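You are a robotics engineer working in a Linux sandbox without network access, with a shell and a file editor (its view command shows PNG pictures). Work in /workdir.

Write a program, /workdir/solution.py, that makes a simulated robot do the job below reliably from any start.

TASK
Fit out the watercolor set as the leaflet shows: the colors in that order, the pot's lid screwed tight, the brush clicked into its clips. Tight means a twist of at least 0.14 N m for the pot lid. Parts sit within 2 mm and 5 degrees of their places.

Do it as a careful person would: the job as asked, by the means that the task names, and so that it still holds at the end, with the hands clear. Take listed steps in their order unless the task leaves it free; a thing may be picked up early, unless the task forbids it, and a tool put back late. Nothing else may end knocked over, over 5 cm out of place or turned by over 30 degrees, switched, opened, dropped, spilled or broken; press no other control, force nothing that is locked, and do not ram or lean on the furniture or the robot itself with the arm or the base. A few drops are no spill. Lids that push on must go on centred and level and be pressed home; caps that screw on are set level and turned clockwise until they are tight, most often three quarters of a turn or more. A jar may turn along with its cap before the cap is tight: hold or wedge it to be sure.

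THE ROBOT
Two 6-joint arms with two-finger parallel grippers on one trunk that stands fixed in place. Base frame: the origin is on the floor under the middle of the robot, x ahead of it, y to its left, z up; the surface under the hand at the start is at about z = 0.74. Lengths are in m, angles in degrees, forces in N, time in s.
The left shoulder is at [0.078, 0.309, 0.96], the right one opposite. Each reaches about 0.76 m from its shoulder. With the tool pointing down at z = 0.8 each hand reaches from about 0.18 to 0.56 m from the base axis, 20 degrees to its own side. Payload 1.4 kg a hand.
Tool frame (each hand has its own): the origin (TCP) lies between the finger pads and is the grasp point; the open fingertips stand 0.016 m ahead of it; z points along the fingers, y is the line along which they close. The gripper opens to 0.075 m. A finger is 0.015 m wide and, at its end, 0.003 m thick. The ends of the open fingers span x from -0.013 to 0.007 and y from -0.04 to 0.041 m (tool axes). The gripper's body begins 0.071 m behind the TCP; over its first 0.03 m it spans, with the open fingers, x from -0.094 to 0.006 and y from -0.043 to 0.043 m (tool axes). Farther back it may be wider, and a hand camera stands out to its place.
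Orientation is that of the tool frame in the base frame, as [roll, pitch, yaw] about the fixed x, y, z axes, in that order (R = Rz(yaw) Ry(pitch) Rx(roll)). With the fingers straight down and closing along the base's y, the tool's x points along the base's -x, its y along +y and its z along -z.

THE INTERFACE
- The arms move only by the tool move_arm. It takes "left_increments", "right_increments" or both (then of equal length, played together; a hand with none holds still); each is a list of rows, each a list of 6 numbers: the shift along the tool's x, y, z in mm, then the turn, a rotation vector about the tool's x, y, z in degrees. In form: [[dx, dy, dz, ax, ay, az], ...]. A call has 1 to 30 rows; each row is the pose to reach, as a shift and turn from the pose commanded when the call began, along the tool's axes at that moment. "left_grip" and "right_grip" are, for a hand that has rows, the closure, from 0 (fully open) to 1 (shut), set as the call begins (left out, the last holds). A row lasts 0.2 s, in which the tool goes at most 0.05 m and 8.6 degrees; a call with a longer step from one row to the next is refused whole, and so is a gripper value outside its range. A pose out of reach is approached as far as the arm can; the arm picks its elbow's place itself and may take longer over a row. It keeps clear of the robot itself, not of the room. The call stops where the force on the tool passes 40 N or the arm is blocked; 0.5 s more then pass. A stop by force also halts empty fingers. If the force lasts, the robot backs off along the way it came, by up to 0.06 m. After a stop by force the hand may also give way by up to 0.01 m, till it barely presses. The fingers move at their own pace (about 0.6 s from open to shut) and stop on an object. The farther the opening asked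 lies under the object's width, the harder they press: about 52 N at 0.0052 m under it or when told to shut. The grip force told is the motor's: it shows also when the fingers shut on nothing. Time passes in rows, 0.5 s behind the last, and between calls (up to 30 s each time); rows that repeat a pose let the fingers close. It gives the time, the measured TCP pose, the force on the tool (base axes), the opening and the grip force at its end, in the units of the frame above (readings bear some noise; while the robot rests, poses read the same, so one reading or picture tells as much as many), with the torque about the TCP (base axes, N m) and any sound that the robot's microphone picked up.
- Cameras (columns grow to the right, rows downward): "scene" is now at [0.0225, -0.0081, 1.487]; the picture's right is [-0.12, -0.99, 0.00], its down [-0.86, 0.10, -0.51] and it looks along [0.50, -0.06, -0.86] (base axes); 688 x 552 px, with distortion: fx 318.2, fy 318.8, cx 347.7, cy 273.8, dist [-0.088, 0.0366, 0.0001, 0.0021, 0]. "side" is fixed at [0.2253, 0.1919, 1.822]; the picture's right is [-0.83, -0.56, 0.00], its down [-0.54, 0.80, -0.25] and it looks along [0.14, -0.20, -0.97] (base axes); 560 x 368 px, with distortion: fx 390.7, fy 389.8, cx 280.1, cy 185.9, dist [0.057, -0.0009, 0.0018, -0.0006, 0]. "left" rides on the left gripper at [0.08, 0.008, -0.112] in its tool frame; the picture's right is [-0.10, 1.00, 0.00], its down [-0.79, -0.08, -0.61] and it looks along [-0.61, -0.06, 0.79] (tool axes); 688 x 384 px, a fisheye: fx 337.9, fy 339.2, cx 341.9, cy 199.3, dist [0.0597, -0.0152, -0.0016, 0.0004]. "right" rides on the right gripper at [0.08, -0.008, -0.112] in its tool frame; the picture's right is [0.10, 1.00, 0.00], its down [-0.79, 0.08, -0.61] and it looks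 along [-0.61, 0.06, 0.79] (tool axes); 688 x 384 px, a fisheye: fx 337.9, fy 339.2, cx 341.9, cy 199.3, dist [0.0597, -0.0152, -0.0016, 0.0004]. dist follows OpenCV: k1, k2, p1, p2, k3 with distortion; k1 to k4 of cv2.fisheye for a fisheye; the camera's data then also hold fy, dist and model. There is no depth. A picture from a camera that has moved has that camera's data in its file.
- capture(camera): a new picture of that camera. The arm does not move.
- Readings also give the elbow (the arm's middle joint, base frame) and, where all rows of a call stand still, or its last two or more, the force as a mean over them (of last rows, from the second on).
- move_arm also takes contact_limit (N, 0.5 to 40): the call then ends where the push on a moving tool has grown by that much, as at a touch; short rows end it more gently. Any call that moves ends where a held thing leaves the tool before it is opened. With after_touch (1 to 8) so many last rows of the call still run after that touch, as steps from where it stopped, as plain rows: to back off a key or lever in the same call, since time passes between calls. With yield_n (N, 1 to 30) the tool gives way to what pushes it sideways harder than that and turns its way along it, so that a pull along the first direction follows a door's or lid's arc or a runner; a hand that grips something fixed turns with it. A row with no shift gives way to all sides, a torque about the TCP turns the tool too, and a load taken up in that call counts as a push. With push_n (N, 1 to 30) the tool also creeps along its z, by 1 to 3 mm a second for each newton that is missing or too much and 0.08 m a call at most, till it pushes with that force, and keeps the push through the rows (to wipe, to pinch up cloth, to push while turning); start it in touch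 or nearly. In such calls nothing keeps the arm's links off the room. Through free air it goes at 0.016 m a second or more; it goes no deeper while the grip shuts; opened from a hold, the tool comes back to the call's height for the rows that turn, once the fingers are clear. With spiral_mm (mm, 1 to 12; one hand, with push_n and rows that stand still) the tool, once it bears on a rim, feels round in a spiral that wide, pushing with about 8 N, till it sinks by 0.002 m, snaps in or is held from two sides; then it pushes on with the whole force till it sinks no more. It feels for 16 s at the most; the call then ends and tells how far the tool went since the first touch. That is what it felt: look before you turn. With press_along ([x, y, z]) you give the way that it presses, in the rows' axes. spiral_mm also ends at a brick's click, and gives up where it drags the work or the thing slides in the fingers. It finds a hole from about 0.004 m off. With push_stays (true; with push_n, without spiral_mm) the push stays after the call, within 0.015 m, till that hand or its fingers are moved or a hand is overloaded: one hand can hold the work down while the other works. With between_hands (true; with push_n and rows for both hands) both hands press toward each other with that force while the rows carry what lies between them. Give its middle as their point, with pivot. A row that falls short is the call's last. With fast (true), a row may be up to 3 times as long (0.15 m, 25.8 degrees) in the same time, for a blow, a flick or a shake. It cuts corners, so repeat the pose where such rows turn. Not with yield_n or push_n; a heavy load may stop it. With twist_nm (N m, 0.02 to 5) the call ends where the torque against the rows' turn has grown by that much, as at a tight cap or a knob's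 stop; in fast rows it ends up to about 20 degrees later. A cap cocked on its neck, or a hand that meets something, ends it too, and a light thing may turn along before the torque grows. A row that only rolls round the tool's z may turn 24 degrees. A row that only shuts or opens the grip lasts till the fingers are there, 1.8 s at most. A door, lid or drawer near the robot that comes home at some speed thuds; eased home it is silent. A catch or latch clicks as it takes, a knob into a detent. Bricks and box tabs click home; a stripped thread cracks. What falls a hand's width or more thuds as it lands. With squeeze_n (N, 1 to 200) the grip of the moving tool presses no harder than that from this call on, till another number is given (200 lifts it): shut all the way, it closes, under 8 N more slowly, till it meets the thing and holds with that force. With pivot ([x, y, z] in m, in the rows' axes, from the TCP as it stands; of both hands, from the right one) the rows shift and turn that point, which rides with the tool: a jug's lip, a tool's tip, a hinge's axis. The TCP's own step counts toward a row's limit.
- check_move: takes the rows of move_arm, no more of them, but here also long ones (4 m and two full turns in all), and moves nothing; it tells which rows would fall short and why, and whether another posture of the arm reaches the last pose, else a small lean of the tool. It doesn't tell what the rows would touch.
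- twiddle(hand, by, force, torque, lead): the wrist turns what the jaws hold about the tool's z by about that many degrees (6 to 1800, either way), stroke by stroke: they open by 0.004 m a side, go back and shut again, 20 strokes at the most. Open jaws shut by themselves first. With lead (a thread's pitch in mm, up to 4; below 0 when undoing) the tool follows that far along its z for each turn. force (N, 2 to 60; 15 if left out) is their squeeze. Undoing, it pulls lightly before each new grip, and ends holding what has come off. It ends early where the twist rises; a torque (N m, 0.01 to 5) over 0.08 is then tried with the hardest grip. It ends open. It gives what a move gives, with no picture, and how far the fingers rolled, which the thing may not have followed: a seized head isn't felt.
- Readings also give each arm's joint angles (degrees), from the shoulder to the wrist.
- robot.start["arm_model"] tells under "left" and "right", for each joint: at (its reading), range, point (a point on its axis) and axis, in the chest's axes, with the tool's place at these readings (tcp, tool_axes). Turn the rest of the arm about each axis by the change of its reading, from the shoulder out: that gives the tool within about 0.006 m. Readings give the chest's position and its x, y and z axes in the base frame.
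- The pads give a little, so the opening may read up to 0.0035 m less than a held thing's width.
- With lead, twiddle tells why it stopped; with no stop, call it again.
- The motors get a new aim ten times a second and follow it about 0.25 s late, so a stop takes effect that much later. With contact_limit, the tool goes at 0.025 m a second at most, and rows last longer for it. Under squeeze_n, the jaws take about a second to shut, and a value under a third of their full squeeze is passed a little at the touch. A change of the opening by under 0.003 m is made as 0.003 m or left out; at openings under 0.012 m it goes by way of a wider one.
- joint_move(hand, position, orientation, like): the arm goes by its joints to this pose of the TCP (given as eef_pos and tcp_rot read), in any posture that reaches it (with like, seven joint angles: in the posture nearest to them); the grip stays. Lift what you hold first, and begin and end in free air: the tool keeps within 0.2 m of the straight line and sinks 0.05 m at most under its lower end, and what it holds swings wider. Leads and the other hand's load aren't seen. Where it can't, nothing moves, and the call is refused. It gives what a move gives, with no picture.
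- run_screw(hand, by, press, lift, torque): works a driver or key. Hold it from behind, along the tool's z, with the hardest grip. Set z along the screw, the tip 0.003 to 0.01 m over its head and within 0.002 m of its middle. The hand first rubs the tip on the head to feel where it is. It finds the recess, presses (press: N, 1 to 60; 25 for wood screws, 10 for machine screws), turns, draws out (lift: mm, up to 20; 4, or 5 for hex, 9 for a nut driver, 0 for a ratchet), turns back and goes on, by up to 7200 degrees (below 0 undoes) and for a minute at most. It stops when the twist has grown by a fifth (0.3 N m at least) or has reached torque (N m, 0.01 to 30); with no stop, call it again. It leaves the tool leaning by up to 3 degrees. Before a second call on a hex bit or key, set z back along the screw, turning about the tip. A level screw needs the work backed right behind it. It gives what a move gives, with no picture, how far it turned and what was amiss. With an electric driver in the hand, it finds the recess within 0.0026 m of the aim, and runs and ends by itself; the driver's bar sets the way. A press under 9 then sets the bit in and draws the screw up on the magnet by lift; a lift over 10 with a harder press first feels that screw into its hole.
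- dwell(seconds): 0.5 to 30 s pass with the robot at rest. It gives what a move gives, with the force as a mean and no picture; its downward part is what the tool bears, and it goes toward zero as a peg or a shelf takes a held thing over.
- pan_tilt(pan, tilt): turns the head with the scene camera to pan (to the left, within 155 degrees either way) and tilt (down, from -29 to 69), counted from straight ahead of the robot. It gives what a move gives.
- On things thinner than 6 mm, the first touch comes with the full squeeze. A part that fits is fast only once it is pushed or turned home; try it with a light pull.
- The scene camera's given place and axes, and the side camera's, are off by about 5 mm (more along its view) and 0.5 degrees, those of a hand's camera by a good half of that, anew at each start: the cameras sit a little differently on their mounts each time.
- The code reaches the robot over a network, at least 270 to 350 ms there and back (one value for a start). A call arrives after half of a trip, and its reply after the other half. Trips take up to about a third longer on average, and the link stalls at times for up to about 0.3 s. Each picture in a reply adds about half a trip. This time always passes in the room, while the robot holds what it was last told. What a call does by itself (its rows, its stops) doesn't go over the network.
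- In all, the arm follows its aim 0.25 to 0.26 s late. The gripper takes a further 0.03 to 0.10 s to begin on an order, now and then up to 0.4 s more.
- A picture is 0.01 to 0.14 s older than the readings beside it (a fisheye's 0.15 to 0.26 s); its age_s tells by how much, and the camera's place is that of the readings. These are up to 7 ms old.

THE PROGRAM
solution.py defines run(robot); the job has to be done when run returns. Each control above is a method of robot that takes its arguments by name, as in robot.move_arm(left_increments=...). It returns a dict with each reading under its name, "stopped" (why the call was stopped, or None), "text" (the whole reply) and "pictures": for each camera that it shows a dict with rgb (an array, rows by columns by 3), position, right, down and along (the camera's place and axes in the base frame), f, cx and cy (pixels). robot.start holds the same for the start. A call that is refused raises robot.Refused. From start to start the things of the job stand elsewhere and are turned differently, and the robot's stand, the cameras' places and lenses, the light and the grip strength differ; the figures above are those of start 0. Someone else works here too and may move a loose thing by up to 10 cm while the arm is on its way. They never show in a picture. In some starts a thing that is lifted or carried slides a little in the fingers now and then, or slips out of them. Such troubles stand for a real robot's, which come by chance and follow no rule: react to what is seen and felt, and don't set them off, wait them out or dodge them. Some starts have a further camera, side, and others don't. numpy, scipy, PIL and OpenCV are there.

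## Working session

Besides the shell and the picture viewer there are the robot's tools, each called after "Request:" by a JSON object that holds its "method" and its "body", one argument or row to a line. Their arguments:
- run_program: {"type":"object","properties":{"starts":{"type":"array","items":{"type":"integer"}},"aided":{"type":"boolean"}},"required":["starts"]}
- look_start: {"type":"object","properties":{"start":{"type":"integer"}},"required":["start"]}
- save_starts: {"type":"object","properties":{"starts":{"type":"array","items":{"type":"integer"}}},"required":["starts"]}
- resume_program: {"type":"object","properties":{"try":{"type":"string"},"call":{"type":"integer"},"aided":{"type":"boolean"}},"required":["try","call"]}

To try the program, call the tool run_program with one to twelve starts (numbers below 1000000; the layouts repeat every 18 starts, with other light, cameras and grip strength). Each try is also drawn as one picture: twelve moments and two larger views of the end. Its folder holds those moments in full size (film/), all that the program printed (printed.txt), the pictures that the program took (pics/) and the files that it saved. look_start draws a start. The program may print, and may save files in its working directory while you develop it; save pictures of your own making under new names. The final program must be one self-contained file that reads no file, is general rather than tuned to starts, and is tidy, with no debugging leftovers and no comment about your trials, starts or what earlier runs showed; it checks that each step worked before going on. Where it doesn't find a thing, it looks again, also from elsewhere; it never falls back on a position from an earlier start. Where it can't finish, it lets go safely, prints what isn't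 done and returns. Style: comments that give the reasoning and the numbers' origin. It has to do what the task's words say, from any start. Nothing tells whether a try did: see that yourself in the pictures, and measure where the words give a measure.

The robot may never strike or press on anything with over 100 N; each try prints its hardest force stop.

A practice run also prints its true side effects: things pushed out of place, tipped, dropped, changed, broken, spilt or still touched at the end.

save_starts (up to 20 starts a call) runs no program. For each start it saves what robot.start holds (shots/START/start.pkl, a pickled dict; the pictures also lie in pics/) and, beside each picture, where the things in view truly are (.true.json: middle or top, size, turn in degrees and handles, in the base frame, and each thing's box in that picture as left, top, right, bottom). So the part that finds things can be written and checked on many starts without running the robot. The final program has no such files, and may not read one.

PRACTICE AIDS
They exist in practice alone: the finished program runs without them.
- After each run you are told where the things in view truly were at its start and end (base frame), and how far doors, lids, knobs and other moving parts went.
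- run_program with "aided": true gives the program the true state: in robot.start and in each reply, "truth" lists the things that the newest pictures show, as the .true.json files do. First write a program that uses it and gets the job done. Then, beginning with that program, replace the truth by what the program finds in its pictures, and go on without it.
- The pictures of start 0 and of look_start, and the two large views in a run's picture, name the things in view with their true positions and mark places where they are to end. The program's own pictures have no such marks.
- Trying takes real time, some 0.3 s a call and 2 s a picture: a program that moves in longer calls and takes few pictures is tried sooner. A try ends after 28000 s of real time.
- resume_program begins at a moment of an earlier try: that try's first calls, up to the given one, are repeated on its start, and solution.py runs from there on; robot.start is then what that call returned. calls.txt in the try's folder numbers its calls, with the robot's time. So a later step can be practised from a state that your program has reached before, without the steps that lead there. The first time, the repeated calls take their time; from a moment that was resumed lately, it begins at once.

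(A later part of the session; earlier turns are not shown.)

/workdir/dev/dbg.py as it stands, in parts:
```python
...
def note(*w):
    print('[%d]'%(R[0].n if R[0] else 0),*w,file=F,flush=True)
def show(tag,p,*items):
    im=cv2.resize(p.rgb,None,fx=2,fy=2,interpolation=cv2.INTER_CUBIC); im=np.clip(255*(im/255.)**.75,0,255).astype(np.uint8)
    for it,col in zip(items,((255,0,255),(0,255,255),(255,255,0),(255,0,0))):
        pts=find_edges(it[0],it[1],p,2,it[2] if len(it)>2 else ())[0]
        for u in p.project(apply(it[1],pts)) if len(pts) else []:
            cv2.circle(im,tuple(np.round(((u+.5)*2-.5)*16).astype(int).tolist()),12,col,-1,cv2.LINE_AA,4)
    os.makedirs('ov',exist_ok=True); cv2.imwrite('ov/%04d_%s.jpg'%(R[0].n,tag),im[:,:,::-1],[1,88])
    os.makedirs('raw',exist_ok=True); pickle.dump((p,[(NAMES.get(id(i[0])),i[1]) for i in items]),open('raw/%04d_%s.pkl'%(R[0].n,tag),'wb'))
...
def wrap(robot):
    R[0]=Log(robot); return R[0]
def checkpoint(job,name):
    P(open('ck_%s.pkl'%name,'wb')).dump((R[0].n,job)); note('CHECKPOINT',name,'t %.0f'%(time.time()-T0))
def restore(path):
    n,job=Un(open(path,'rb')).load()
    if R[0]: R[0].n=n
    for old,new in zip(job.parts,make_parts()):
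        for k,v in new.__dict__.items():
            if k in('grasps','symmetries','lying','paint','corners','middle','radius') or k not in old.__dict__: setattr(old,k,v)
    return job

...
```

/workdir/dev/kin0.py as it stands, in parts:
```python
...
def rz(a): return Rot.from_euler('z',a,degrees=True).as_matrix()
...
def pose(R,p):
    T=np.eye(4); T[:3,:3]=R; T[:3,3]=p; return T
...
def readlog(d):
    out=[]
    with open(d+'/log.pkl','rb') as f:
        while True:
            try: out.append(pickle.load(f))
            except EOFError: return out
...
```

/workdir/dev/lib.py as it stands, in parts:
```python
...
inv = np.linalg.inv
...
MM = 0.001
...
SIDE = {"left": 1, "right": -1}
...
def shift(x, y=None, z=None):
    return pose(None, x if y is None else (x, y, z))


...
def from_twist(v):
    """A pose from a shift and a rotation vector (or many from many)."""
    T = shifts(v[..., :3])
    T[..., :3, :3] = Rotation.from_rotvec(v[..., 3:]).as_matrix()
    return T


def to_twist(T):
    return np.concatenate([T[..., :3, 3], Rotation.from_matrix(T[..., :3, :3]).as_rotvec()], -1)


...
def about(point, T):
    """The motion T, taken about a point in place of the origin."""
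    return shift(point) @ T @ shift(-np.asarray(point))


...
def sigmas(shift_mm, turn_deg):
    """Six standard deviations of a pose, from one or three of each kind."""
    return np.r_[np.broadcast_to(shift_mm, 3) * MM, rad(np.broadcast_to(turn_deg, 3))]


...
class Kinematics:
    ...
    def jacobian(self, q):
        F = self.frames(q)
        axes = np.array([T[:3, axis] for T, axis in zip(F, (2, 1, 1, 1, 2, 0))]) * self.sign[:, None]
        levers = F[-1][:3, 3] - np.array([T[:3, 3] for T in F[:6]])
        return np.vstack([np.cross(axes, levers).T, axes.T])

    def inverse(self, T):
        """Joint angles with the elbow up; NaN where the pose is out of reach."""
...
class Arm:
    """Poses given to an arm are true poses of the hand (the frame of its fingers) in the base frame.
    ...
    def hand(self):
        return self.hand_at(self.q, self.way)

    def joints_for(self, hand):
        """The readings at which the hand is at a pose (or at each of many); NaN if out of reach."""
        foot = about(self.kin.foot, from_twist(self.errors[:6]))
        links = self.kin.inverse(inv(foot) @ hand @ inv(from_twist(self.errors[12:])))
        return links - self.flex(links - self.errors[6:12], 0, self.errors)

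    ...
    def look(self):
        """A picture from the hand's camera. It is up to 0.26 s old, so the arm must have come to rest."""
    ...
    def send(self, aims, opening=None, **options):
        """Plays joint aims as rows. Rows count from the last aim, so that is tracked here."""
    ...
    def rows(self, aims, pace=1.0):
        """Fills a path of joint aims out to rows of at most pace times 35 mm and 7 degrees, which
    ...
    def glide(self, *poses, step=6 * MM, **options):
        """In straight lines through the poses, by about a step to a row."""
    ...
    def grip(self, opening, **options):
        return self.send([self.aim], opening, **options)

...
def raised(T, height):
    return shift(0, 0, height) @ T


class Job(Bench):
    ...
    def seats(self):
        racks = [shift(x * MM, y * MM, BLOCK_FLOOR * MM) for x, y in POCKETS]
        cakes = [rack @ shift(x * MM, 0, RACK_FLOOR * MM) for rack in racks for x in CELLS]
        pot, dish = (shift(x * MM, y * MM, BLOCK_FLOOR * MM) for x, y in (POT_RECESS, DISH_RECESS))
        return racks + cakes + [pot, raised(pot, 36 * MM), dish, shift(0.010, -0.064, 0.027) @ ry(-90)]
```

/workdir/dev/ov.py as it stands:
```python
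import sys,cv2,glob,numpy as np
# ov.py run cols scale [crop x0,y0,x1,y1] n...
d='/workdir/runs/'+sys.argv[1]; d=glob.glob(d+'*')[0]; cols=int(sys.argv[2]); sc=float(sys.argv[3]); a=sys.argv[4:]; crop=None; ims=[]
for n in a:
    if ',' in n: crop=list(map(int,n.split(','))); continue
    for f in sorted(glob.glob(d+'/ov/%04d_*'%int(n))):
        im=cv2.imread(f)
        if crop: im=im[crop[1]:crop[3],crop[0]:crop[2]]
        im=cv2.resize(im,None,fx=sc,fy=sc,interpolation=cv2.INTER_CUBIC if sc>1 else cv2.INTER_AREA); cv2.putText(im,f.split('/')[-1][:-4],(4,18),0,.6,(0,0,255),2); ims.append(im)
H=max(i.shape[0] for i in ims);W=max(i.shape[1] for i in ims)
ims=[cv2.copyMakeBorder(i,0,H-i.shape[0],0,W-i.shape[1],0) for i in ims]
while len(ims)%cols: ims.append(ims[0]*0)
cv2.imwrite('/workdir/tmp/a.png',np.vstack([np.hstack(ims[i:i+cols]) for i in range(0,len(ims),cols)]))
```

Request:
{"method": "resume_program", "body": {
  "try": "011_start8",
  "call": 182,
  "aided": true
}}

```text
start 8: the program crashed; ended at 411 s after 11 calls; force stops 0; side effects: pal lid is still touched; picture: runs/012_start8/film.png
truly, at the start (base frame, m): paint set block middle [0.432, -0.013, 0.755], turned -97.0 degrees; pan rack middle [0.44, 0.253, 0.754], turned -90.0 degrees; pan rack middle [0.566, -0.163, 0.746], turned -1.0 degrees; watercolor cake middle [0.392, 0.227, 0.755], turned -175.0 degrees; watercolor cake middle [0.623, 0.168, 0.747], turned 50.0 degrees; watercolor cake middle [0.366, 0.279, 0.755], turned -87.0 degrees; watercolor cake middle [0.229, 0.232, 0.747], turned 68.0 degrees; watercolor cake middle [0.235, -0.108, 0.747], turned -132.0 degrees; watercolor cake middle [0.292, -0.014, 0.747], turned -108.0 degrees; watercolor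 cake middle [0.393, 0.359, 0.755], turned 6.0 degrees; watercolor cake middle [0.307, 0.237, 0.755], turned -176.0 degrees; water pot middle [0.579, -0.265, 0.763], turned -91.0 degrees; mixing dish middle [0.351, -0.242, 0.757], turned -143.0 degrees; pot lid middle [0.532, -0.393, 0.746], turned -3.0 degrees; travel brush middle [0.3, -0.273, 0.761], turned -87.0 degrees; pan board middle [0.4, 0.253, 0.744], turned -90.0 degrees
truly, at the end (base frame, m): paint set block middle [0.432, -0.013, 0.755], turned -97.0 degrees; pan rack middle [0.42, 0.027, 0.759], turned -97.0 degrees; pan rack middle [0.484, 0.02, 0.762], turned 83.0 degrees; watercolor cake middle [0.486, 0.056, 0.773], turned -99.0 degrees; watercolor cake middle [0.623, 0.168, 0.747], turned 50.0 degrees; watercolor cake middle [0.472, -0.016, 0.775], turned 173.0 degrees; watercolor cake middle [0.474, -0.054, 0.767], turned -91.0 degrees; watercolor cake middle [0.424, 0.064, 0.768], turned 83.0 degrees; watercolor cake middle [0.263, 0.072, 0.747], turned -109.0 degrees; watercolor cake middle [0.393, 0.359, 0.755], turned 6.0 degrees; watercolor cake middle [0.307, 0.237, 0.755], turned -176.0 degrees; water pot middle [0.468, -0.083, 0.776], turned 90.0 degrees; mixing dish middle [0.404, -0.076, 0.762], turned 14.0 degrees; pot lid middle [0.468, -0.083, 0.8], turned -47.0 degrees; travel brush middle [0.3, -0.273, 0.761], turned -87.0 degrees; brush and pot board middle [0.375, -0.279, 0.751], turned -87.0 degrees
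Traceback (most recent call last):
  File "solution.py", line 32, in run
    arm.glide(*[about(S[:3,3],rz(x))@H for x in np.arange(ang,lo-1,-5)],step=4*MM)
    ~~~~~~~~~^^^^^^^^^^^^^^^^^^^^^^^^^^^^^^^^^^^^^^^^^^^^^^^^^^^^^^^^^^^^^^^^^^^^^
  File "/workdir/dev/lib.py", line 1114, in glide
    raise Trouble("out of reach")
lib.Trouble: out of reach
```

```bash
cd /workdir && cut -c1-250 runs/012_start8/notes.txt; python dev/ov.py 012 2 0.6 $(ls runs/012_start8/ov | cut -c1-4)
```

```text
[184] right 1.7820364309705672 24.000000000257366
[186] take lid right w 43 merit 0.81 0.76 [-0.1  0.6  0.8  0.5  0.4 -6.7] foot 738.4
[187] settle [-1.2  0.8 -0.4]
[187] at grasp [ 1.5  0.3 -0.2  0.1  0.2  0.1]
[188] closed 42.0 27.4 [ 0.6 -0.1  0.3  0.4 -0.1  0.2]
[190] hover 0.5533824146614761 [ 0.4  0.1 -0.8  0.2 -0.1 -0.1] 0.8123923720519026 0.4387067096466322 [ 3.1  1.9 -5.  -1.   0.6  9. ]
[190]    T water pot [0.468, -0.083, 0.776] yaw 92.0 tilt 0 [0.753, 0.799] {}
[190]    T pot lid [0.467, -0.084, 0.825] yaw -48.0 tilt 1 [0.818, 0.832] {}
[190]    T brush and pot board [0.375, -0.279, 0.751] yaw -87.0 tilt 0 [0.74, 0.761] {}
[191] settle [0.8 0.1 1. ]
[191] CHECKPOINT a t 524
[192] down [ 0.2  0.9  2.5  0.2 -0.1  0. ] [-1.3, -0.7, 3.4] [-0.02, 0.07, 0.02] 0.042 []
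[193]    T water pot [0.468, -0.083, 0.776] yaw 90.0 tilt 0 [0.753, 0.799] {}
[193]    T pot lid [0.468, -0.083, 0.8] yaw -47.0 tilt 0 [0.793, 0.806] {}
[193]    T brush and pot board [0.375, -0.279, 0.751] yaw -87.0 tilt 0 [0.74, 0.761] {}
[193] clock: 410.8
left_eef_pos: [0.2075, 0.4865, 0.9718]
left_tcp_rot: [179.4, -2.1, -132.0]
left_force: [0.2, -0.3, -0.6]
left_ft_torque: [0.02, 0.0, -0.01]
left_opening: 0.0442
left_gripper_force: 0.1
left_joint angles: [-50.7, 4.0, 0.0, 102.7, 75.4, 90.7, -2.7]
left_elbow: [0.0842, 0.3299, 1.2229]
right_eef_pos: [0.4624, -0.0731, 0.8109]
right_tcp_rot: [178.7, 23.5, 115.5]
right_force: [-1.3, -0.7, 3.4]
right_ft_torque: [-0.02, 0.07, 0.02]
right_opening: 0.042
right_gripper_force: 27.8
right_joint angles: [32.7, 50.0, 0.0, 71.1, 60.6, 113.5, 97.2]
right_elbow: [0.2471, -0.1801, 1.1301]
right joints allow a turn about the tool's z of: [20.0, -220.0]
chest position: [-0.0001, 0.0, 0.96]
chest axes: [[1.0, 0.0, 0.0], [0.0, 1.0, 0.0], [0.0, 0.0, 1.0]]
head pan, tilt: [0.1, 58.0]
[193] range [-170 -165 -160  -10   -5    0    5   10   15   20   25   30   35   40   45   50   55   60   65   70   75   80   85   90   95  100  105  110  115  120  125  130  135  140  145  150  155  160  165  170]
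```

View /workdir/tmp/a.png

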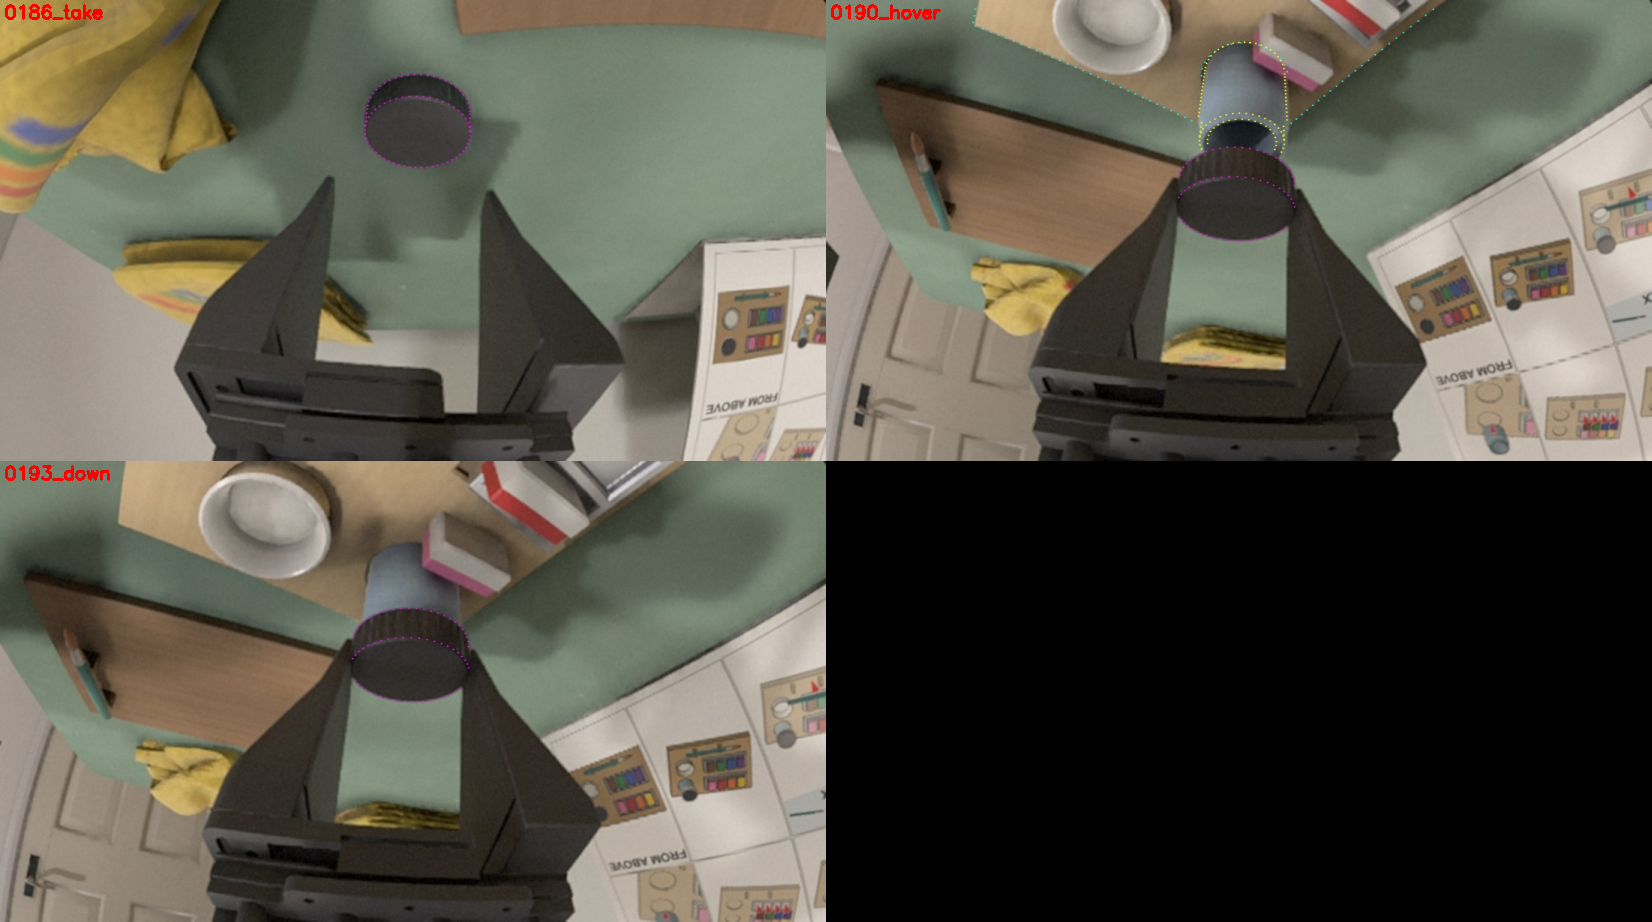

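```bash
cd /workdir && cat >> dev/dbg.py <<'E'

def tr(*names):
    for t in R[0].last.get('truth') or []:
        if any(n in t['name'] for n in names) and 'board' not in t['name']: note('   T',t['name'],t['centre'],'yaw',t['yaw'],'tilt',t['tilt'],t['foot_top_z'],{k:v for k,v in t.items() if k not in('name','centre','yaw','tilt','foot_top_z','box','size')} or '')
def extra(reply):
    return [l for l in reply['text'].split('\n') if not l.startswith(('left_','right_','clock','chest','head','right joints','left joints'))]
E
cat > solution.py <<'E'
import sys; sys.path.insert(0,'/workdir/dev')
from dbg import *
def run(robot):
    r=wrap(robot); job=restore('/workdir/runs/012_start8/ck_a.pkl'); arm=job.arms[1]
    top=arm.hand; H=raised(top,-.015); c=job.block@job.seats()[11]; c=c[:3,3]
    arm.glide(H,step=2*MM)
    def st(tag): note(tag,(arm.hand-H)[:3,3]*1e3,arm.reply[arm.name+'_force'],arm.reply[arm.name+'_ft_torque'],arm.opening,extra(arm.reply))
    st('down')
    lo=-10; hi=80; ang=0
    for k in range(7):
        for a,b in ((ang,(ang+lo)/2),((ang+lo)/2,lo)):
            arm.glide(*[about(c,rz(x))@H for x in np.linspace(a,b,8)],step=4*MM)
            st('turned'); pic=arm.look(); tr('pot'); show('turn',pic)
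        arm.grip(.055)
        arm.glide(*[about(c,rz(x))@raised(H,.004) for x in np.arange(lo,hi+1,5)],step=6*MM); ang=hi
        arm.grip(0,squeeze_n=30); st('closed'); checkpoint(job,'k%d'%k)
    arm.grip(.06); arm.glide(raised(arm.hand,.04)); pic=arm.look(); tr('pot'); show('end',pic)
E
```

```text
(no output)
```

Request:
{"method": "resume_program", "body": {
  "try": "012_start8",
  "call": 191,
  "aided": true
}}

```text
start 8: the program ran to its end; ended at 534 s after 53 calls; force stops 0; side effects: none; picture: runs/013_start8/film.png
truly, at the start (base frame, m): paint set block middle [0.432, -0.013, 0.755], turned -97.0 degrees; pan rack middle [0.44, 0.253, 0.754], turned -90.0 degrees; pan rack middle [0.566, -0.163, 0.746], turned -1.0 degrees; watercolor cake middle [0.392, 0.227, 0.755], turned -175.0 degrees; watercolor cake middle [0.623, 0.168, 0.747], turned 50.0 degrees; watercolor cake middle [0.366, 0.279, 0.755], turned -87.0 degrees; watercolor cake middle [0.229, 0.232, 0.747], turned 68.0 degrees; watercolor cake middle [0.235, -0.108, 0.747], turned -132.0 degrees; watercolor cake middle [0.292, -0.014, 0.747], turned -108.0 degrees; watercolor cake middle [0.393, 0.359, 0.755], turned 6.0 degrees; watercolor cake middle [0.307, 0.237, 0.755], turned -176.0 degrees; water pot middle [0.579, -0.265, 0.763], turned -91.0 degrees; mixing dish middle [0.351, -0.242, 0.757], turned -143.0 degrees; pot lid middle [0.532, -0.393, 0.746], turned -3.0 degrees; travel brush middle [0.3, -0.273, 0.761], turned -87.0 degrees; pan board middle [0.4, 0.253, 0.744], turned -90.0 degrees
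truly, at the end (base frame, m): paint set block middle [0.432, -0.013, 0.755], turned -97.0 degrees; pan rack middle [0.42, 0.027, 0.759], turned -97.0 degrees; pan rack middle [0.484, 0.02, 0.762], turned 83.0 degrees; watercolor cake middle [0.486, 0.056, 0.773], turned -99.0 degrees; watercolor cake middle [0.623, 0.168, 0.747], turned 50.0 degrees; watercolor cake middle [0.472, -0.016, 0.775], turned 173.0 degrees; watercolor cake middle [0.474, -0.054, 0.767], turned -92.0 degrees; watercolor cake middle [0.424, 0.064, 0.768], turned 83.0 degrees; watercolor cake middle [0.263, 0.072, 0.747], turned -109.0 degrees; watercolor cake middle [0.393, 0.359, 0.755], turned 6.0 degrees; watercolor cake middle [0.307, 0.237, 0.755], turned -176.0 degrees; water pot middle [0.468, -0.082, 0.776], turned -97.0 degrees; mixing dish middle [0.404, -0.076, 0.762], turned 14.0 degrees; pot lid middle [0.468, -0.082, 0.799], turned 124.0 degrees; travel brush middle [0.3, -0.273, 0.761], turned -87.0 degrees; brush and pot board middle [0.375, -0.279, 0.751], turned -87.0 degrees
```

```bash
cd /workdir && cut -c1-200 runs/013_start8/notes.txt
```

```text
[192] down [0.4 0.3 3.5] [1.8, 1.2, 3.6] [-0.01, 0.07, 0.01] 0.042 []
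[193] turned [ 0.9 -0.7  3.6] [-3.8, -2.8, 0.8] [-0.05, -0.03, 0.05] 0.042 []
[194]    T water pot [0.469, -0.083, 0.776] yaw 87.0 tilt 0 [0.753, 0.799] 
[194]    T pot lid [0.469, -0.083, 0.8] yaw -52.0 tilt 0 [0.793, 0.806] 
[195] turned [ 1.  -0.7  3.7] [-5.3, -2.7, 0.8] [-0.05, -0.02, 0.01] 0.042 []
[196]    T water pot [0.469, -0.083, 0.776] yaw 82.0 tilt 0 [0.753, 0.799] 
[196]    T pot lid [0.469, -0.083, 0.8] yaw -57.0 tilt 1 [0.793, 0.806] 
[199] closed [-2.9 -4.   4.9] [0.3, 0.4, 0.7] [-0.05, -0.01, -0.03] 0.042 []
[199] CHECKPOINT k0 t 55
[200] turned [-1.3 -0.8  3.9] [-3.7, -2.1, 2.1] [0.02, 0.01, 0.05] 0.042 []
[201]    T water pot [0.468, -0.082, 0.776] yaw 37.0 tilt 1 [0.753, 0.799] 
[201]    T pot lid [0.469, -0.082, 0.8] yaw -102.0 tilt 1 [0.793, 0.806] 
[202] turned [ 2.2 -1.3  3.8] [-3.5, -1.8, 2.0] [-0.05, -0.07, 0.02] 0.042 []
[203]    T water pot [0.469, -0.083, 0.776] yaw -8.0 tilt 0 [0.753, 0.799] 
[203]    T pot lid [0.469, -0.083, 0.8] yaw -147.0 tilt 0 [0.793, 0.806] 
[206] closed [-2.4 -3.   4.9] [2.6, 2.6, -0.3] [-0.01, 0.02, -0.03] 0.042 []
[206] CHECKPOINT k1 t 93
[207] turned [-1.2 -0.   4.1] [-4.1, -3.2, 1.4] [0.08, 0.03, 0.04] 0.042 []
[208]    T water pot [0.469, -0.082, 0.776] yaw -53.0 tilt 1 [0.753, 0.8] 
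[208]    T pot lid [0.469, -0.082, 0.8] yaw 168.0 tilt 1 [0.793, 0.807] 
[209] turned [ 2.5 -0.8  3.9] [-4.8, -3.9, 1.1] [-0.04, -0.06, 0.05] 0.042 []
[210]    T water pot [0.469, -0.083, 0.776] yaw -98.0 tilt 1 [0.753, 0.8] 
[210]    T pot lid [0.469, -0.083, 0.8] yaw 123.0 tilt 1 [0.793, 0.807] 
[213] closed [-1.9 -3.5  4.1] [0.2, 1.4, -0.3] [0.0, -0.01, -0.02] 0.042 []
[213] CHECKPOINT k2 t 130
[214] turned [-0.8 -0.9  3.4] [-2.8, -1.9, 2.4] [0.06, -0.02, 0.03] 0.042 []
[215]    T water pot [0.468, -0.082, 0.776] yaw -143.0 tilt 0 [0.753, 0.799] 
[215]    T pot lid [0.468, -0.082, 0.799] yaw 79.0 tilt 0 [0.793, 0.806] 
[216] turned [ 1.4 -1.7  3.3] [-4.3, -1.5, 1.4] [-0.05, -0.05, 0.04] 0.042 []
[217]    T water pot [0.468, -0.083, 0.776] yaw 172.0 tilt 0 [0.753, 0.799] 
[217]    T pot lid [0.468, -0.083, 0.799] yaw 33.0 tilt 0 [0.793, 0.806] 
[220] closed [-1.7 -3.9  4.8] [2.2, 2.0, 0.6] [-0.02, 0.04, -0.04] 0.042 []
[220] CHECKPOINT k3 t 166
[221] turned [-0.9 -1.   4.4] [-2.0, -1.9, 2.9] [0.06, 0.04, 0.04] 0.042 []
[222]    T water pot [0.469, -0.083, 0.776] yaw 128.0 tilt 0 [0.753, 0.799] 
[222]    T pot lid [0.469, -0.083, 0.799] yaw -11.0 tilt 0 [0.793, 0.806] 
[223] turned [ 1.5 -2.1  3.9] [-4.6, -3.0, 2.3] [0.01, -0.01, 0.05] 0.042 []
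[224]    T water pot [0.468, -0.083, 0.776] yaw 83.0 tilt 0 [0.753, 0.799] 
[224]    T pot lid [0.468, -0.083, 0.799] yaw -56.0 tilt 0 [0.793, 0.806] 
[227] closed [-1.4 -3.7  4.8] [3.1, 2.4, 0.2] [0.02, 0.03, 0.0] 0.042 []
[227] CHECKPOINT k4 t 204
[228] turned [-0.5 -0.7  3.5] [-1.1, -1.0, 1.9] [0.04, -0.05, 0.02] 0.042 []
[229]    T water pot [0.469, -0.083, 0.776] yaw 38.0 tilt 0 [0.753, 0.799] 
[229]    T pot lid [0.469, -0.082, 0.8] yaw -101.0 tilt 0 [0.793, 0.806] 
[230] turned [ 1.4 -1.5  3.6] [-0.3, 0.2, 1.1] [-0.01, -0.02, 0.06] 0.042 []
[231]    T water pot [0.468, -0.082, 0.776] yaw -7.0 tilt 0 [0.753, 0.799] 
[231]    T pot lid [0.468, -0.082, 0.8] yaw -146.0 tilt 0 [0.793, 0.806] 
[234] closed [-2.4 -3.6  4.3] [1.5, 0.4, 0.5] [-0.04, 0.02, 0.0] 0.042 []
[234] CHECKPOINT k5 t 240
[235] turned [-0.9 -1.5  3.2] [-3.7, -2.6, 1.1] [0.06, 0.01, 0.0] 0.042 []
[236]    T water pot [0.469, -0.083, 0.776] yaw -52.0 tilt 0 [0.753, 0.799] 
[236]    T pot lid [0.469, -0.083, 0.799] yaw 169.0 tilt 0 [0.793, 0.806] 
[237] turned [ 1.3 -2.2  3. ] [-3.7, -2.9, 0.9] [-0.02, -0.02, 0.02] 0.042 []
[238]    T water pot [0.468, -0.083, 0.776] yaw -97.0 tilt 0 [0.753, 0.799] 
[238]    T pot lid [0.468, -0.083, 0.8] yaw 124.0 tilt 0 [0.793, 0.806] 
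[241] closed [-2.4 -3.7  4.5] [2.9, 1.4, 0.1] [-0.01, 0.03, 0.01] 0.042 []
[241] CHECKPOINT k6 t 280
[244]    T water pot [0.468, -0.082, 0.776] yaw -97.0 tilt 0 [0.753, 0.799] 
[244]    T pot lid [0.468, -0.082, 0.799] yaw 124.0 tilt 0 [0.793, 0.806] 
```

```bash
cd /workdir/dev && cat > w1.py <<'E'
from lib import *
from kin0 import readlog
np.set_printoptions(precision=2,suppress=True,linewidth=200)
class FR:
    def __init__(s,st): s.start=st
for run in ('011_start8','011_start3','011_start4','011_start17'):
  L=readlog('../runs/'+run)
  for name in SIDE:
    a=Arm(FR(L[0][2]),name); A=None; X=[];Y=[]
    for n,kw,r in L[1:]:
        if n=='joint_move' and kw['hand']==name: A=pose(Rotation.from_euler('xyz',kw['orientation'],degrees=True).as_matrix(),kw['position'])
        if n=='move_arm' and name+'_increments' in kw and A is not None:
            A=A@from_twist(np.array(kw[name+'_increments'][-1])*sigmas(1,1)); a.note(r)
            X.append(a.kin.inverse(A)-a.q); Y.append(a.kin.jacobian(a.q).T@np.r_[r[name+'_force'],r[name+'_ft_torque']])
    X=np.array(X);Y=np.array(Y); ok=~np.isnan(X).any(1); X=X[ok];Y=Y[ok]
    f=[np.polyfit(X[:,j],Y[:,j],1) for j in range(6)]
    print(run,name,len(X),'K',np.array([x[0] for x in f]),'off',np.array([x[1] for x in f]),'res',np.array([np.std(Y[:,j]-np.polyval(f[j],X[:,j])) for j in range(6)]))
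E
python w1.py
```

```text
011_start8 left 64 K [-61.13  -6.1  -53.62   8.17  -5.45  -4.21] off [-0.02 -0.05 -0.08  0.1   0.    0.01] res [0.41 0.54 0.72 0.75 0.19 0.15]
011_start8 right 48 K [-53.54  -9.75 -75.8    5.55   2.11  -8.22] off [-0.02 -0.06  0.13  0.15  0.01  0.01] res [0.3  0.6  0.76 0.74 0.12 0.11]
011_start3 left 74 K [-23.95  -2.69 -59.83   7.66   3.4   -6.64] off [-0.   -0.01  0.07  0.15 -0.02  0.01] res [0.31 0.68 0.76 0.86 0.1  0.11]
011_start3 right 48 K [-38.36  -6.4  -43.14   0.92  -0.2  -11.65] off [ 0.02 -0.02  0.13  0.24 -0.03 -0.03] res [0.37 0.54 0.85 0.79 0.15 0.14]
011_start4 left 50 K [-30.09 -22.59 -51.93  -6.88  -0.6   -8.3 ] off [ 0.   -0.14 -0.02  0.06  0.   -0.  ] res [0.31 0.87 0.88 0.89 0.12 0.12]
011_start4 right 54 K [-10.95  -4.81 -62.31  -0.44  -2.54  -7.58] off [ 0.01 -0.09  0.07  0.11 -0.01 -0.  ] res [0.29 0.66 0.78 0.76 0.11 0.11]
011_start17 left 59 K [-39.38   0.15 -31.18  17.14   0.51  -5.92] off [-0.   -0.03  0.03  0.16  0.   -0.01] res [0.29 0.68 1.05 0.89 0.12 0.13]
011_start17 right 48 K [-27.36  -6.47 -72.34   3.5   -0.83  -4.91] off [ 0.02 -0.17 -0.15  0.04 -0.01 -0.04] res [0.31 0.64 0.63 0.7  0.14 0.09]
```

```bash
cd /workdir && cat > solution.py <<'E'
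import sys; sys.path.insert(0,'/workdir/dev')
from dbg import *
def run(robot):
    np.set_printoptions(precision=2)
    r=wrap(robot); job=restore('/workdir/runs/012_start8/ck_a.pkl'); arm=job.arms[1]
    top=arm.hand; H=raised(top,-.0115); c=job.block@job.seats()[11]; c=c[:3,3]
    arm.glide(raised(H,-.003),step=2*MM)
    K=np.array([80,80,80,20,10,10.])
    def st(tag):
        W=np.r_[arm.reply[arm.name+'_force'],arm.reply[arm.name+'_ft_torque']]
        note(tag,to_twist(arm.hand@inv(shift(arm.hand[:3,3]-H[:3,3])@H))[3:]*57.3,(arm.hand-H)[:3,3]*1e3,W,arm.opening,extra(arm.reply))
        note('      dq',np.degrees(arm.aim-arm.q),'tau',arm.kin.jacobian(arm.q).T@W)
    st('down')
    def aims(angles,F,tz=0):
        q=arm.joints_for(about(c,rz(np.array(angles,float)))@H)
        return np.array([x+arm.kin.jacobian(x).T@np.r_[0,0,-F,0,0,tz]/K for x in q])
    for F in (4,8,12,18,24):
        arm.send(arm.rows(aims([0],F),.4)); arm.send([arm.aim]*3); st('press %d'%F)
        arm.send(arm.rows(aims(np.arange(0,-16,-3),F),.4)); st('turned'); pic=arm.look(); tr('pot')
        arm.send(arm.rows(aims([-15],0),.4)); arm.grip(.055)
        arm.glide(*[about(c,rz(x))@H for x in np.arange(-15,1,5)]); arm.grip(0,squeeze_n=50)
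    arm.grip(.06); arm.glide(raised(arm.hand,.04)); pic=arm.look(); tr('pot'); show('end',pic)
E
```

```text
(no output)
```

Request:
{"method": "resume_program", "body": {
  "try": "012_start8",
  "call": 191,
  "aided": true
}}

```text
start 8: the program ran to its end; ended at 478 s after 44 calls; force stops 0; side effects: none; picture: runs/014_start8/film.png
truly, at the start (base frame, m): paint set block middle [0.432, -0.013, 0.755], turned -97.0 degrees; pan rack middle [0.44, 0.253, 0.754], turned -90.0 degrees; pan rack middle [0.566, -0.163, 0.746], turned -1.0 degrees; watercolor cake middle [0.392, 0.227, 0.755], turned -175.0 degrees; watercolor cake middle [0.623, 0.168, 0.747], turned 50.0 degrees; watercolor cake middle [0.366, 0.279, 0.755], turned -87.0 degrees; watercolor cake middle [0.229, 0.232, 0.747], turned 68.0 degrees; watercolor cake middle [0.235, -0.108, 0.747], turned -132.0 degrees; watercolor cake middle [0.292, -0.014, 0.747], turned -108.0 degrees; watercolor cake middle [0.393, 0.359, 0.755], turned 6.0 degrees; watercolor cake middle [0.307, 0.237, 0.755], turned -176.0 degrees; water pot middle [0.579, -0.265, 0.763], turned -91.0 degrees; mixing dish middle [0.351, -0.242, 0.757], turned -143.0 degrees; pot lid middle [0.532, -0.393, 0.746], turned -3.0 degrees; travel brush middle [0.3, -0.273, 0.761], turned -87.0 degrees; pan board middle [0.4, 0.253, 0.744], turned -90.0 degrees
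truly, at the end (base frame, m): paint set block middle [0.432, -0.013, 0.755], turned -97.0 degrees; pan rack middle [0.42, 0.027, 0.759], turned -97.0 degrees; pan rack middle [0.484, 0.02, 0.762], turned 83.0 degrees; watercolor cake middle [0.486, 0.056, 0.773], turned -99.0 degrees; watercolor cake middle [0.623, 0.168, 0.747], turned 50.0 degrees; watercolor cake middle [0.472, -0.016, 0.775], turned 173.0 degrees; watercolor cake middle [0.474, -0.054, 0.767], turned -92.0 degrees; watercolor cake middle [0.424, 0.064, 0.768], turned 83.0 degrees; watercolor cake middle [0.263, 0.072, 0.747], turned -109.0 degrees; watercolor cake middle [0.393, 0.359, 0.755], turned 6.0 degrees; watercolor cake middle [0.307, 0.237, 0.755], turned -176.0 degrees; water pot middle [0.468, -0.083, 0.776], turned 70.0 degrees; mixing dish middle [0.404, -0.076, 0.762], turned 14.0 degrees; pot lid middle [0.468, -0.083, 0.799], turned -120.0 degrees; travel brush middle [0.3, -0.273, 0.761], turned -87.0 degrees; brush and pot board middle [0.375, -0.279, 0.751], turned -87.0 degrees
```

```bash
cd /workdir && cut -c1-200 runs/014_start8/notes.txt
```

```text
[192] down [-0.09 -0.04  0.1 ] [0.31 0.15 0.  ] [ 0.2   0.    3.4  -0.01  0.06  0.01] 0.042 []
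[192]       dq [ 0.21  1.13  0.58 -0.89  0.31 -0.11] tau [-0.04 -1.47 -0.81  0.02  0.08 -0.02]
[194] press 4 [-0.14  0.05  0.04] [-0.22 -0.16 -0.12] [-0.7   0.2   3.5  -0.04 -0.02  0.  ] 0.042 []
[194]       dq [-0.02  1.18  0.76 -0.14 -0.74  0.  ] tau [ 0.24 -1.47 -0.68  0.13  0.04 -0.02]
[195] turned [ -0.84  -0.19 -14.16] [-0.28 -0.82 -0.13] [-2.1  -2.2   2.8  -0.02 -0.06  0.01] 0.042 []
[195]       dq [-0.14  1.35  0.3  -0.16 -1.33  0.42] tau [-0.4  -0.83  0.22  0.73  0.24 -0.1 ]
[196]    T water pot [0.468, -0.084, 0.776] yaw 78.0 tilt 0 [0.753, 0.799] 
[196]    T pot lid [0.467, -0.084, 0.8] yaw -61.0 tilt 1 [0.793, 0.806] 
[202] press 8 [-0.15 -0.11  0.26] [ 0.06 -0.38 -1.09] [ 0.4   0.1   6.7   0.01 -0.02  0.03] 0.0417 []
[202]       dq [-0.01  2.56  1.05  0.37 -1.37  0.19] tau [-0.02 -3.04 -1.75 -0.11  0.2   0.01]
[203] turned [ -0.5   -0.27 -14.22] [-0.37 -0.19 -1.06] [-3.7  -3.1   5.8  -0.02 -0.05  0.04] 0.0417 []
[203]       dq [-0.16  2.8   0.44  0.25 -1.66  0.39] tau [-0.37 -1.87  0.12  1.23  0.29 -0.2 ]
[204]    T water pot [0.468, -0.083, 0.776] yaw 75.0 tilt 0 [0.753, 0.799] 
[204]    T pot lid [0.468, -0.083, 0.799] yaw -76.0 tilt 0 [0.793, 0.806] 
[210] press 12 [-0.16  0.05  0.23] [-0.27 -0.11 -2.46] [ 1.6   2.   12.2   0.01  0.03  0.02] 0.042 []
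[210]       dq [-0.04  3.59  1.83  0.32 -1.84  0.16] tau [ 0.46 -5.73 -3.66 -0.55  0.16  0.08]
[211] turned [ -0.55  -0.09 -14.15] [-0.94 -0.14 -2.55] [-5.   -4.1  10.1   0.02 -0.04  0.03] 0.042 []
[211]       dq [-0.14  3.91  1.04  0.12 -2.14  0.44] tau [-0.49 -3.51 -0.36  1.7   0.37 -0.26]
[212]    T water pot [0.468, -0.083, 0.776] yaw 73.0 tilt 0 [0.753, 0.799] 
[212]    T pot lid [0.468, -0.083, 0.799] yaw -90.0 tilt 1 [0.792, 0.806] 
[218] press 18 [-0.3   0.36  0.05] [-1.18 -0.65 -3.4 ] [-1.   -0.2  16.9   0.    0.02 -0.02] 0.0417 []
[218]       dq [-0.09  5.24  3.02 -0.08 -2.68 -0.09] tau [ 0.13 -7.27 -3.67  0.31  0.36 -0.02]
[219] turned [ -0.48   0.03 -13.91] [-1.7  -0.31 -3.66] [-0.8  -1.6  16.8  -0.02  0.03  0.07] 0.0417 []
[219]       dq [-0.14  5.94  1.52  0.26 -2.87  0.71] tau [-0.39 -7.11 -3.29  0.7   0.58 -0.12]
[220]    T water pot [0.467, -0.084, 0.776] yaw 72.0 tilt 1 [0.753, 0.799] 
[220]    T pot lid [0.467, -0.083, 0.799] yaw -105.0 tilt 1 [0.792, 0.806] 
[226] press 24 [-0.25  0.49  0.23] [-2.36 -0.53 -5.47] [ 0.7   0.4  22.4  -0.06  0.    0.04] 0.042 []
[226]       dq [-0.09  7.17  3.52  0.38 -3.47  0.05] tau [ 0.04 -9.92 -5.5  -0.08  0.63 -0.  ]
[227] turned [ -0.79   0.31 -14.06] [-1.66  0.02 -4.92] [-2.   -1.1  20.2   0.   -0.02  0.05] 0.042 []
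[227]       dq [-0.19  7.17  3.42 -0.78 -3.71  0.46] tau [ 0.06 -8.54 -3.85  0.93  0.49 -0.13]
[228]    T water pot [0.467, -0.083, 0.776] yaw 70.0 tilt 0 [0.753, 0.799] 
[228]    T pot lid [0.467, -0.083, 0.799] yaw -120.0 tilt 0 [0.792, 0.805] 
[235]    T water pot [0.468, -0.083, 0.776] yaw 70.0 tilt 0 [0.753, 0.799] 
[235]    T pot lid [0.468, -0.083, 0.799] yaw -120.0 tilt 0 [0.793, 0.806] 
```

```bash
cd /workdir && cat > solution.py <<'E'
import sys; sys.path.insert(0,'/workdir/dev')
from dbg import *
def run(robot):
    np.set_printoptions(precision=2)
    r=wrap(robot); job=restore('/workdir/runs/012_start8/ck_a.pkl'); arm=job.arms[1]
    top=arm.hand; H=raised(top,-.0115); c=job.block@job.seats()[11]; c=c[:3,3]
    arm.glide(raised(H,-.003),step=2*MM)
    K=np.array([80,80,80,20,10,10.])
    def st(tag,a):
        W=np.r_[arm.reply[arm.name+'_force'],arm.reply[arm.name+'_ft_torque']]
        t={t['name']:t for t in R[0].last['truth']}; p,l=t['water pot'],t['pot lid']
        note(tag,a,'trail %.1f'%(to_twist(arm.hand@inv(about(c,rz(a))@H))[5]*57.3),(arm.hand-about(c,rz(a))@H)[:3,3]*1e3,W,'pot',p['yaw'],'rel',(l['yaw']-p['yaw'])%360,l['foot_top_z'],extra(arm.reply) or '')
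    def aims(angles,F,tz=0):
        q=arm.joints_for(about(c,rz(np.array(angles,float)))@H)
        return np.array([x+arm.kin.jacobian(x).T@np.r_[0,0,-F,0,0,tz]/K for x in q])
    F=26; ang=0
    for k in range(7):
        arm.send(arm.rows(aims([ang],F),.5))
        while ang>-15:
            to=max(ang-20,-15); arm.send(np.vstack([aims(np.linspace(ang,to,6),F),aims([to,to],F)])); ang=to; arm.look(); st('turned',ang)
        arm.send(arm.rows(aims([ang],0),.5)); arm.grip(.055)
        arm.glide(*[about(c,rz(x))@raised(H,-.0003*k) for x in np.arange(-15,66,5)]); ang=65; arm.grip(0,squeeze_n=50); checkpoint(job,'k%d'%k)
    arm.grip(.06); arm.glide(raised(arm.hand,.04)); pic=arm.look(); tr('pot'); show('end',pic)
E
```

```text
(no output)
```

Request:
{"method": "resume_program", "body": {
  "try": "012_start8",
  "call": 191,
  "aided": true
}}

```text
start 8: the program ran to its end; ended at 569 s after 89 calls; force stops 0; side effects: none; picture: runs/015_start8/film.png
truly, at the start (base frame, m): paint set block middle [0.432, -0.013, 0.755], turned -97.0 degrees; pan rack middle [0.44, 0.253, 0.754], turned -90.0 degrees; pan rack middle [0.566, -0.163, 0.746], turned -1.0 degrees; watercolor cake middle [0.392, 0.227, 0.755], turned -175.0 degrees; watercolor cake middle [0.623, 0.168, 0.747], turned 50.0 degrees; watercolor cake middle [0.366, 0.279, 0.755], turned -87.0 degrees; watercolor cake middle [0.229, 0.232, 0.747], turned 68.0 degrees; watercolor cake middle [0.235, -0.108, 0.747], turned -132.0 degrees; watercolor cake middle [0.292, -0.014, 0.747], turned -108.0 degrees; watercolor cake middle [0.393, 0.359, 0.755], turned 6.0 degrees; watercolor cake middle [0.307, 0.237, 0.755], turned -176.0 degrees; water pot middle [0.579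, -0.265, 0.763], turned -91.0 degrees; mixing dish middle [0.351, -0.242, 0.757], turned -143.0 degrees; pot lid middle [0.532, -0.393, 0.746], turned -3.0 degrees; travel brush middle [0.3, -0.273, 0.761], turned -87.0 degrees; pan board middle [0.4, 0.253, 0.744], turned -90.0 degrees
truly, at the end (base frame, m): paint set block middle [0.432, -0.013, 0.755], turned -97.0 degrees; pan rack middle [0.42, 0.027, 0.759], turned -97.0 degrees; pan rack middle [0.484, 0.02, 0.762], turned 83.0 degrees; watercolor cake middle [0.486, 0.056, 0.773], turned -99.0 degrees; watercolor cake middle [0.623, 0.168, 0.747], turned 50.0 degrees; watercolor cake middle [0.472, -0.016, 0.775], turned 173.0 degrees; watercolor cake middle [0.474, -0.054, 0.767], turned -92.0 degrees; watercolor cake middle [0.424, 0.064, 0.768], turned 83.0 degrees; watercolor cake middle [0.263, 0.072, 0.747], turned -109.0 degrees; watercolor cake middle [0.393, 0.359, 0.755], turned 6.0 degrees; watercolor cake middle [0.307, 0.237, 0.755], turned -176.0 degrees; water pot middle [0.468, -0.083, 0.776], turned 72.0 degrees; mixing dish middle [0.404, -0.076, 0.762], turned 14.0 degrees; pot lid middle [0.468, -0.083, 0.796], turned 179.0 degrees; travel brush middle [0.3, -0.273, 0.761], turned -87.0 degrees; brush and pot board middle [0.375, -0.279, 0.751], turned -87.0 degrees
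```

```bash
cd /workdir && cut -c1-200 runs/015_start8/notes.txt
```

```text
[195] turned -15 trail 0.9 [-2.25 -0.07 -5.12] [-1.7  -0.3  22.6  -0.02  0.02  0.04] pot 91.0 rel 208.0 [0.792, 0.806] 
[199] CHECKPOINT k0 t 39
[202] turned 45 trail 1.0 [-3.2  -0.37 -6.3 ] [-2.3  -1.2  24.3   0.02  0.04  0.08] pot 91.0 rel 189.0 [0.792, 0.805] 
[204] turned 25 trail 0.7 [-3.01 -0.67 -7.15] [-2.   -0.5  24.6   0.01 -0.05  0.08] pot 90.0 rel 169.0 [0.792, 0.805] 
[206] turned 5 trail 0.3 [-1.58 -0.04 -6.53] [-1.4  -1.4  22.9   0.04 -0.12  0.  ] pot 89.0 rel 150.0 [0.792, 0.805] 
[208] turned -15 trail 0.4 [-0.9  -0.08 -6.15] [-1.8  -1.4  23.    0.07 -0.14  0.03] pot 88.0 rel 131.0 [0.792, 0.805] 
[212] CHECKPOINT k1 t 101
[215] turned 45 trail 1.2 [-3.1  -0.76 -6.28] [-3.3  -1.3  25.1  -0.04 -0.02  0.02] pot 87.0 rel 113.0 [0.792, 0.805] 
[217] turned 25 trail 1.0 [-3.02 -1.25 -6.65] [-1.3  -0.2  23.9  -0.09 -0.07  0.05] pot 87.0 rel 92.0 [0.791, 0.805] 
[219] turned 5 trail 0.3 [-1.39 -0.62 -5.93] [-1.4  -0.6  23.   -0.09 -0.13  0.02] pot 86.0 rel 73.0 [0.791, 0.805] 
[221] turned -15 trail 0.4 [-0.34 -0.91 -6.14] [-0.3  -1.   22.2  -0.01 -0.07  0.06] pot 85.0 rel 54.0 [0.791, 0.804] 
[225] CHECKPOINT k2 t 163
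[228] turned 45 trail 0.8 [-4.25 -0.85 -7.82] [-1.5  -0.1  24.1  -0.04 -0.06  0.03] pot 84.0 rel 35.0 [0.791, 0.804] 
[230] turned 25 trail 0.7 [-2.9  -0.27 -6.95] [-1.6  -1.9  23.2  -0.06 -0.03  0.07] pot 83.0 rel 16.0 [0.791, 0.804] 
[232] turned 5 trail 0.6 [-1.5  -0.43 -6.84] [-2.1  -1.3  23.2  -0.05 -0.11  0.05] pot 82.0 rel 357.0 [0.791, 0.804] 
[234] turned -15 trail 0.5 [-0.9  -0.81 -6.85] [-1.6  -0.4  21.7   0.03 -0.04  0.04] pot 82.0 rel 337.0 [0.79, 0.804] 
[238] CHECKPOINT k3 t 223
[241] turned 45 trail 1.1 [-3.5  -0.96 -6.78] [-2.4  -0.8  24.6  -0.16  0.06  0.03] pot 80.0 rel 319.0 [0.79, 0.804] 
[243] turned 25 trail 0.9 [-2.62 -0.27 -6.87] [-2.5  -1.2  23.3  -0.05 -0.01  0.02] pot 80.0 rel 299.0 [0.79, 0.803] 
[245] turned 5 trail 0.2 [-1.77 -0.13 -6.62] [-0.9  -1.8  22.7  -0.03 -0.08  0.03] pot 79.0 rel 279.0 [0.79, 0.803] 
[247] turned -15 trail 0.5 [-1.21 -0.53 -6.54] [-1.   -1.   22.5   0.01 -0.05  0.07] pot 78.0 rel 261.0 [0.79, 0.803] 
[251] CHECKPOINT k4 t 283
[254] turned 45 trail 0.7 [-3.39 -0.87 -7.87] [-2.6  -2.2  23.    0.04  0.03  0.04] pot 77.0 rel 242.0 [0.79, 0.803] 
[256] turned 25 trail 0.8 [-2.53 -0.19 -7.88] [-1.9  -2.1  23.7  -0.04 -0.07  0.07] pot 76.0 rel 223.0 [0.789, 0.803] 
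[258] turned 5 trail 0.5 [-1.1  -0.54 -7.75] [-1.5  -1.7  22.    0.02 -0.16  0.05] pot 76.0 rel 203.0 [0.789, 0.803] 
[260] turned -15 trail 0.3 [-0.1  -1.23 -7.84] [-1.6  -2.3  22.5   0.07 -0.17  0.02] pot 75.0 rel 184.0 [0.789, 0.803] 
[264] CHECKPOINT k5 t 342
[267] turned 45 trail 0.9 [-3.77 -0.47 -7.67] [-1.8  -2.8  23.7  -0.05  0.04  0.05] pot 74.0 rel 165.0 [0.789, 0.802] 
[269] turned 25 trail 0.5 [-2.69  0.01 -7.55] [-2.3  -1.9  23.5  -0.02 -0.05  0.04] pot 73.0 rel 146.0 [0.789, 0.802] 
[271] turned 5 trail 0.6 [-1.71 -0.54 -7.65] [-1.2  -1.5  22.7   0.   -0.11  0.02] pot 72.0 rel 127.0 [0.789, 0.802] 
[273] turned -15 trail 0.4 [-0.77 -0.82 -7.94] [ 0.   -0.3  22.9   0.04 -0.11  0.06] pot 72.0 rel 107.0 [0.788, 0.802] 
[277] CHECKPOINT k6 t 402
[280]    T water pot [0.468, -0.083, 0.776] yaw 72.0 tilt 0 [0.753, 0.799] 
[280]    T pot lid [0.468, -0.083, 0.796] yaw 179.0 tilt 0 [0.789, 0.802] 
```

```bash
cd /workdir && python - <<'E'
s=open('solution.py').read()
s=s.replace("""    top=arm.hand; H=raised(top,-.0115); c=job.block@job.seats()[11]; c=c[:3,3]
    arm.glide(raised(H,-.003),step=2*MM)
""","""    top=arm.hand; H=raised(top,-.0115); c=job.block@job.seats()[11]; c=c[:3,3]
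    job=restore('/workdir/runs/015_start8/ck_k6.pkl'); arm=job.arms[1]
""").replace("ang=0\n","ang=65\n").replace("range(7)","range(7,11)").replace("ang-20","ang-16")
open('solution.py','w').write(s)
E
```

```text
(no output)
```

Request:
{"method": "resume_program", "body": {
  "try": "015_start8",
  "call": 277,
  "aided": true
}}

```text
start 8: the program ran to its end; ended at 674 s after 63 calls; force stops 0; side effects: none; picture: runs/016_start8/film.png
truly, at the start (base frame, m): paint set block middle [0.432, -0.013, 0.755], turned -97.0 degrees; pan rack middle [0.44, 0.253, 0.754], turned -90.0 degrees; pan rack middle [0.566, -0.163, 0.746], turned -1.0 degrees; watercolor cake middle [0.392, 0.227, 0.755], turned -175.0 degrees; watercolor cake middle [0.623, 0.168, 0.747], turned 50.0 degrees; watercolor cake middle [0.366, 0.279, 0.755], turned -87.0 degrees; watercolor cake middle [0.229, 0.232, 0.747], turned 68.0 degrees; watercolor cake middle [0.235, -0.108, 0.747], turned -132.0 degrees; watercolor cake middle [0.292, -0.014, 0.747], turned -108.0 degrees; watercolor cake middle [0.393, 0.359, 0.755], turned 6.0 degrees; watercolor cake middle [0.307, 0.237, 0.755], turned -176.0 degrees; water pot middle [0.579, -0.265, 0.763], turned -91.0 degrees; mixing dish middle [0.351, -0.242, 0.757], turned -143.0 degrees; pot lid middle [0.532, -0.393, 0.746], turned -3.0 degrees; travel brush middle [0.3, -0.273, 0.761], turned -87.0 degrees; pan board middle [0.4, 0.253, 0.744], turned -90.0 degrees
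truly, at the end (base frame, m): paint set block middle [0.432, -0.013, 0.755], turned -97.0 degrees; pan rack middle [0.42, 0.027, 0.759], turned -97.0 degrees; pan rack middle [0.484, 0.02, 0.762], turned 83.0 degrees; watercolor cake middle [0.486, 0.056, 0.773], turned -99.0 degrees; watercolor cake middle [0.623, 0.168, 0.747], turned 50.0 degrees; watercolor cake middle [0.472, -0.015, 0.775], turned 173.0 degrees; watercolor cake middle [0.474, -0.054, 0.767], turned -92.0 degrees; watercolor cake middle [0.424, 0.064, 0.768], turned 83.0 degrees; watercolor cake middle [0.263, 0.072, 0.747], turned -109.0 degrees; watercolor cake middle [0.393, 0.359, 0.755], turned 6.0 degrees; watercolor cake middle [0.307, 0.237, 0.755], turned -176.0 degrees; water pot middle [0.468, -0.083, 0.776], turned 167.0 degrees; mixing dish middle [0.404, -0.076, 0.762], turned 14.0 degrees; pot lid middle [0.468, -0.083, 0.795], turned -139.0 degrees; travel brush middle [0.3, -0.273, 0.761], turned -87.0 degrees; brush and pot board middle [0.375, -0.279, 0.751], turned -87.0 degrees
```

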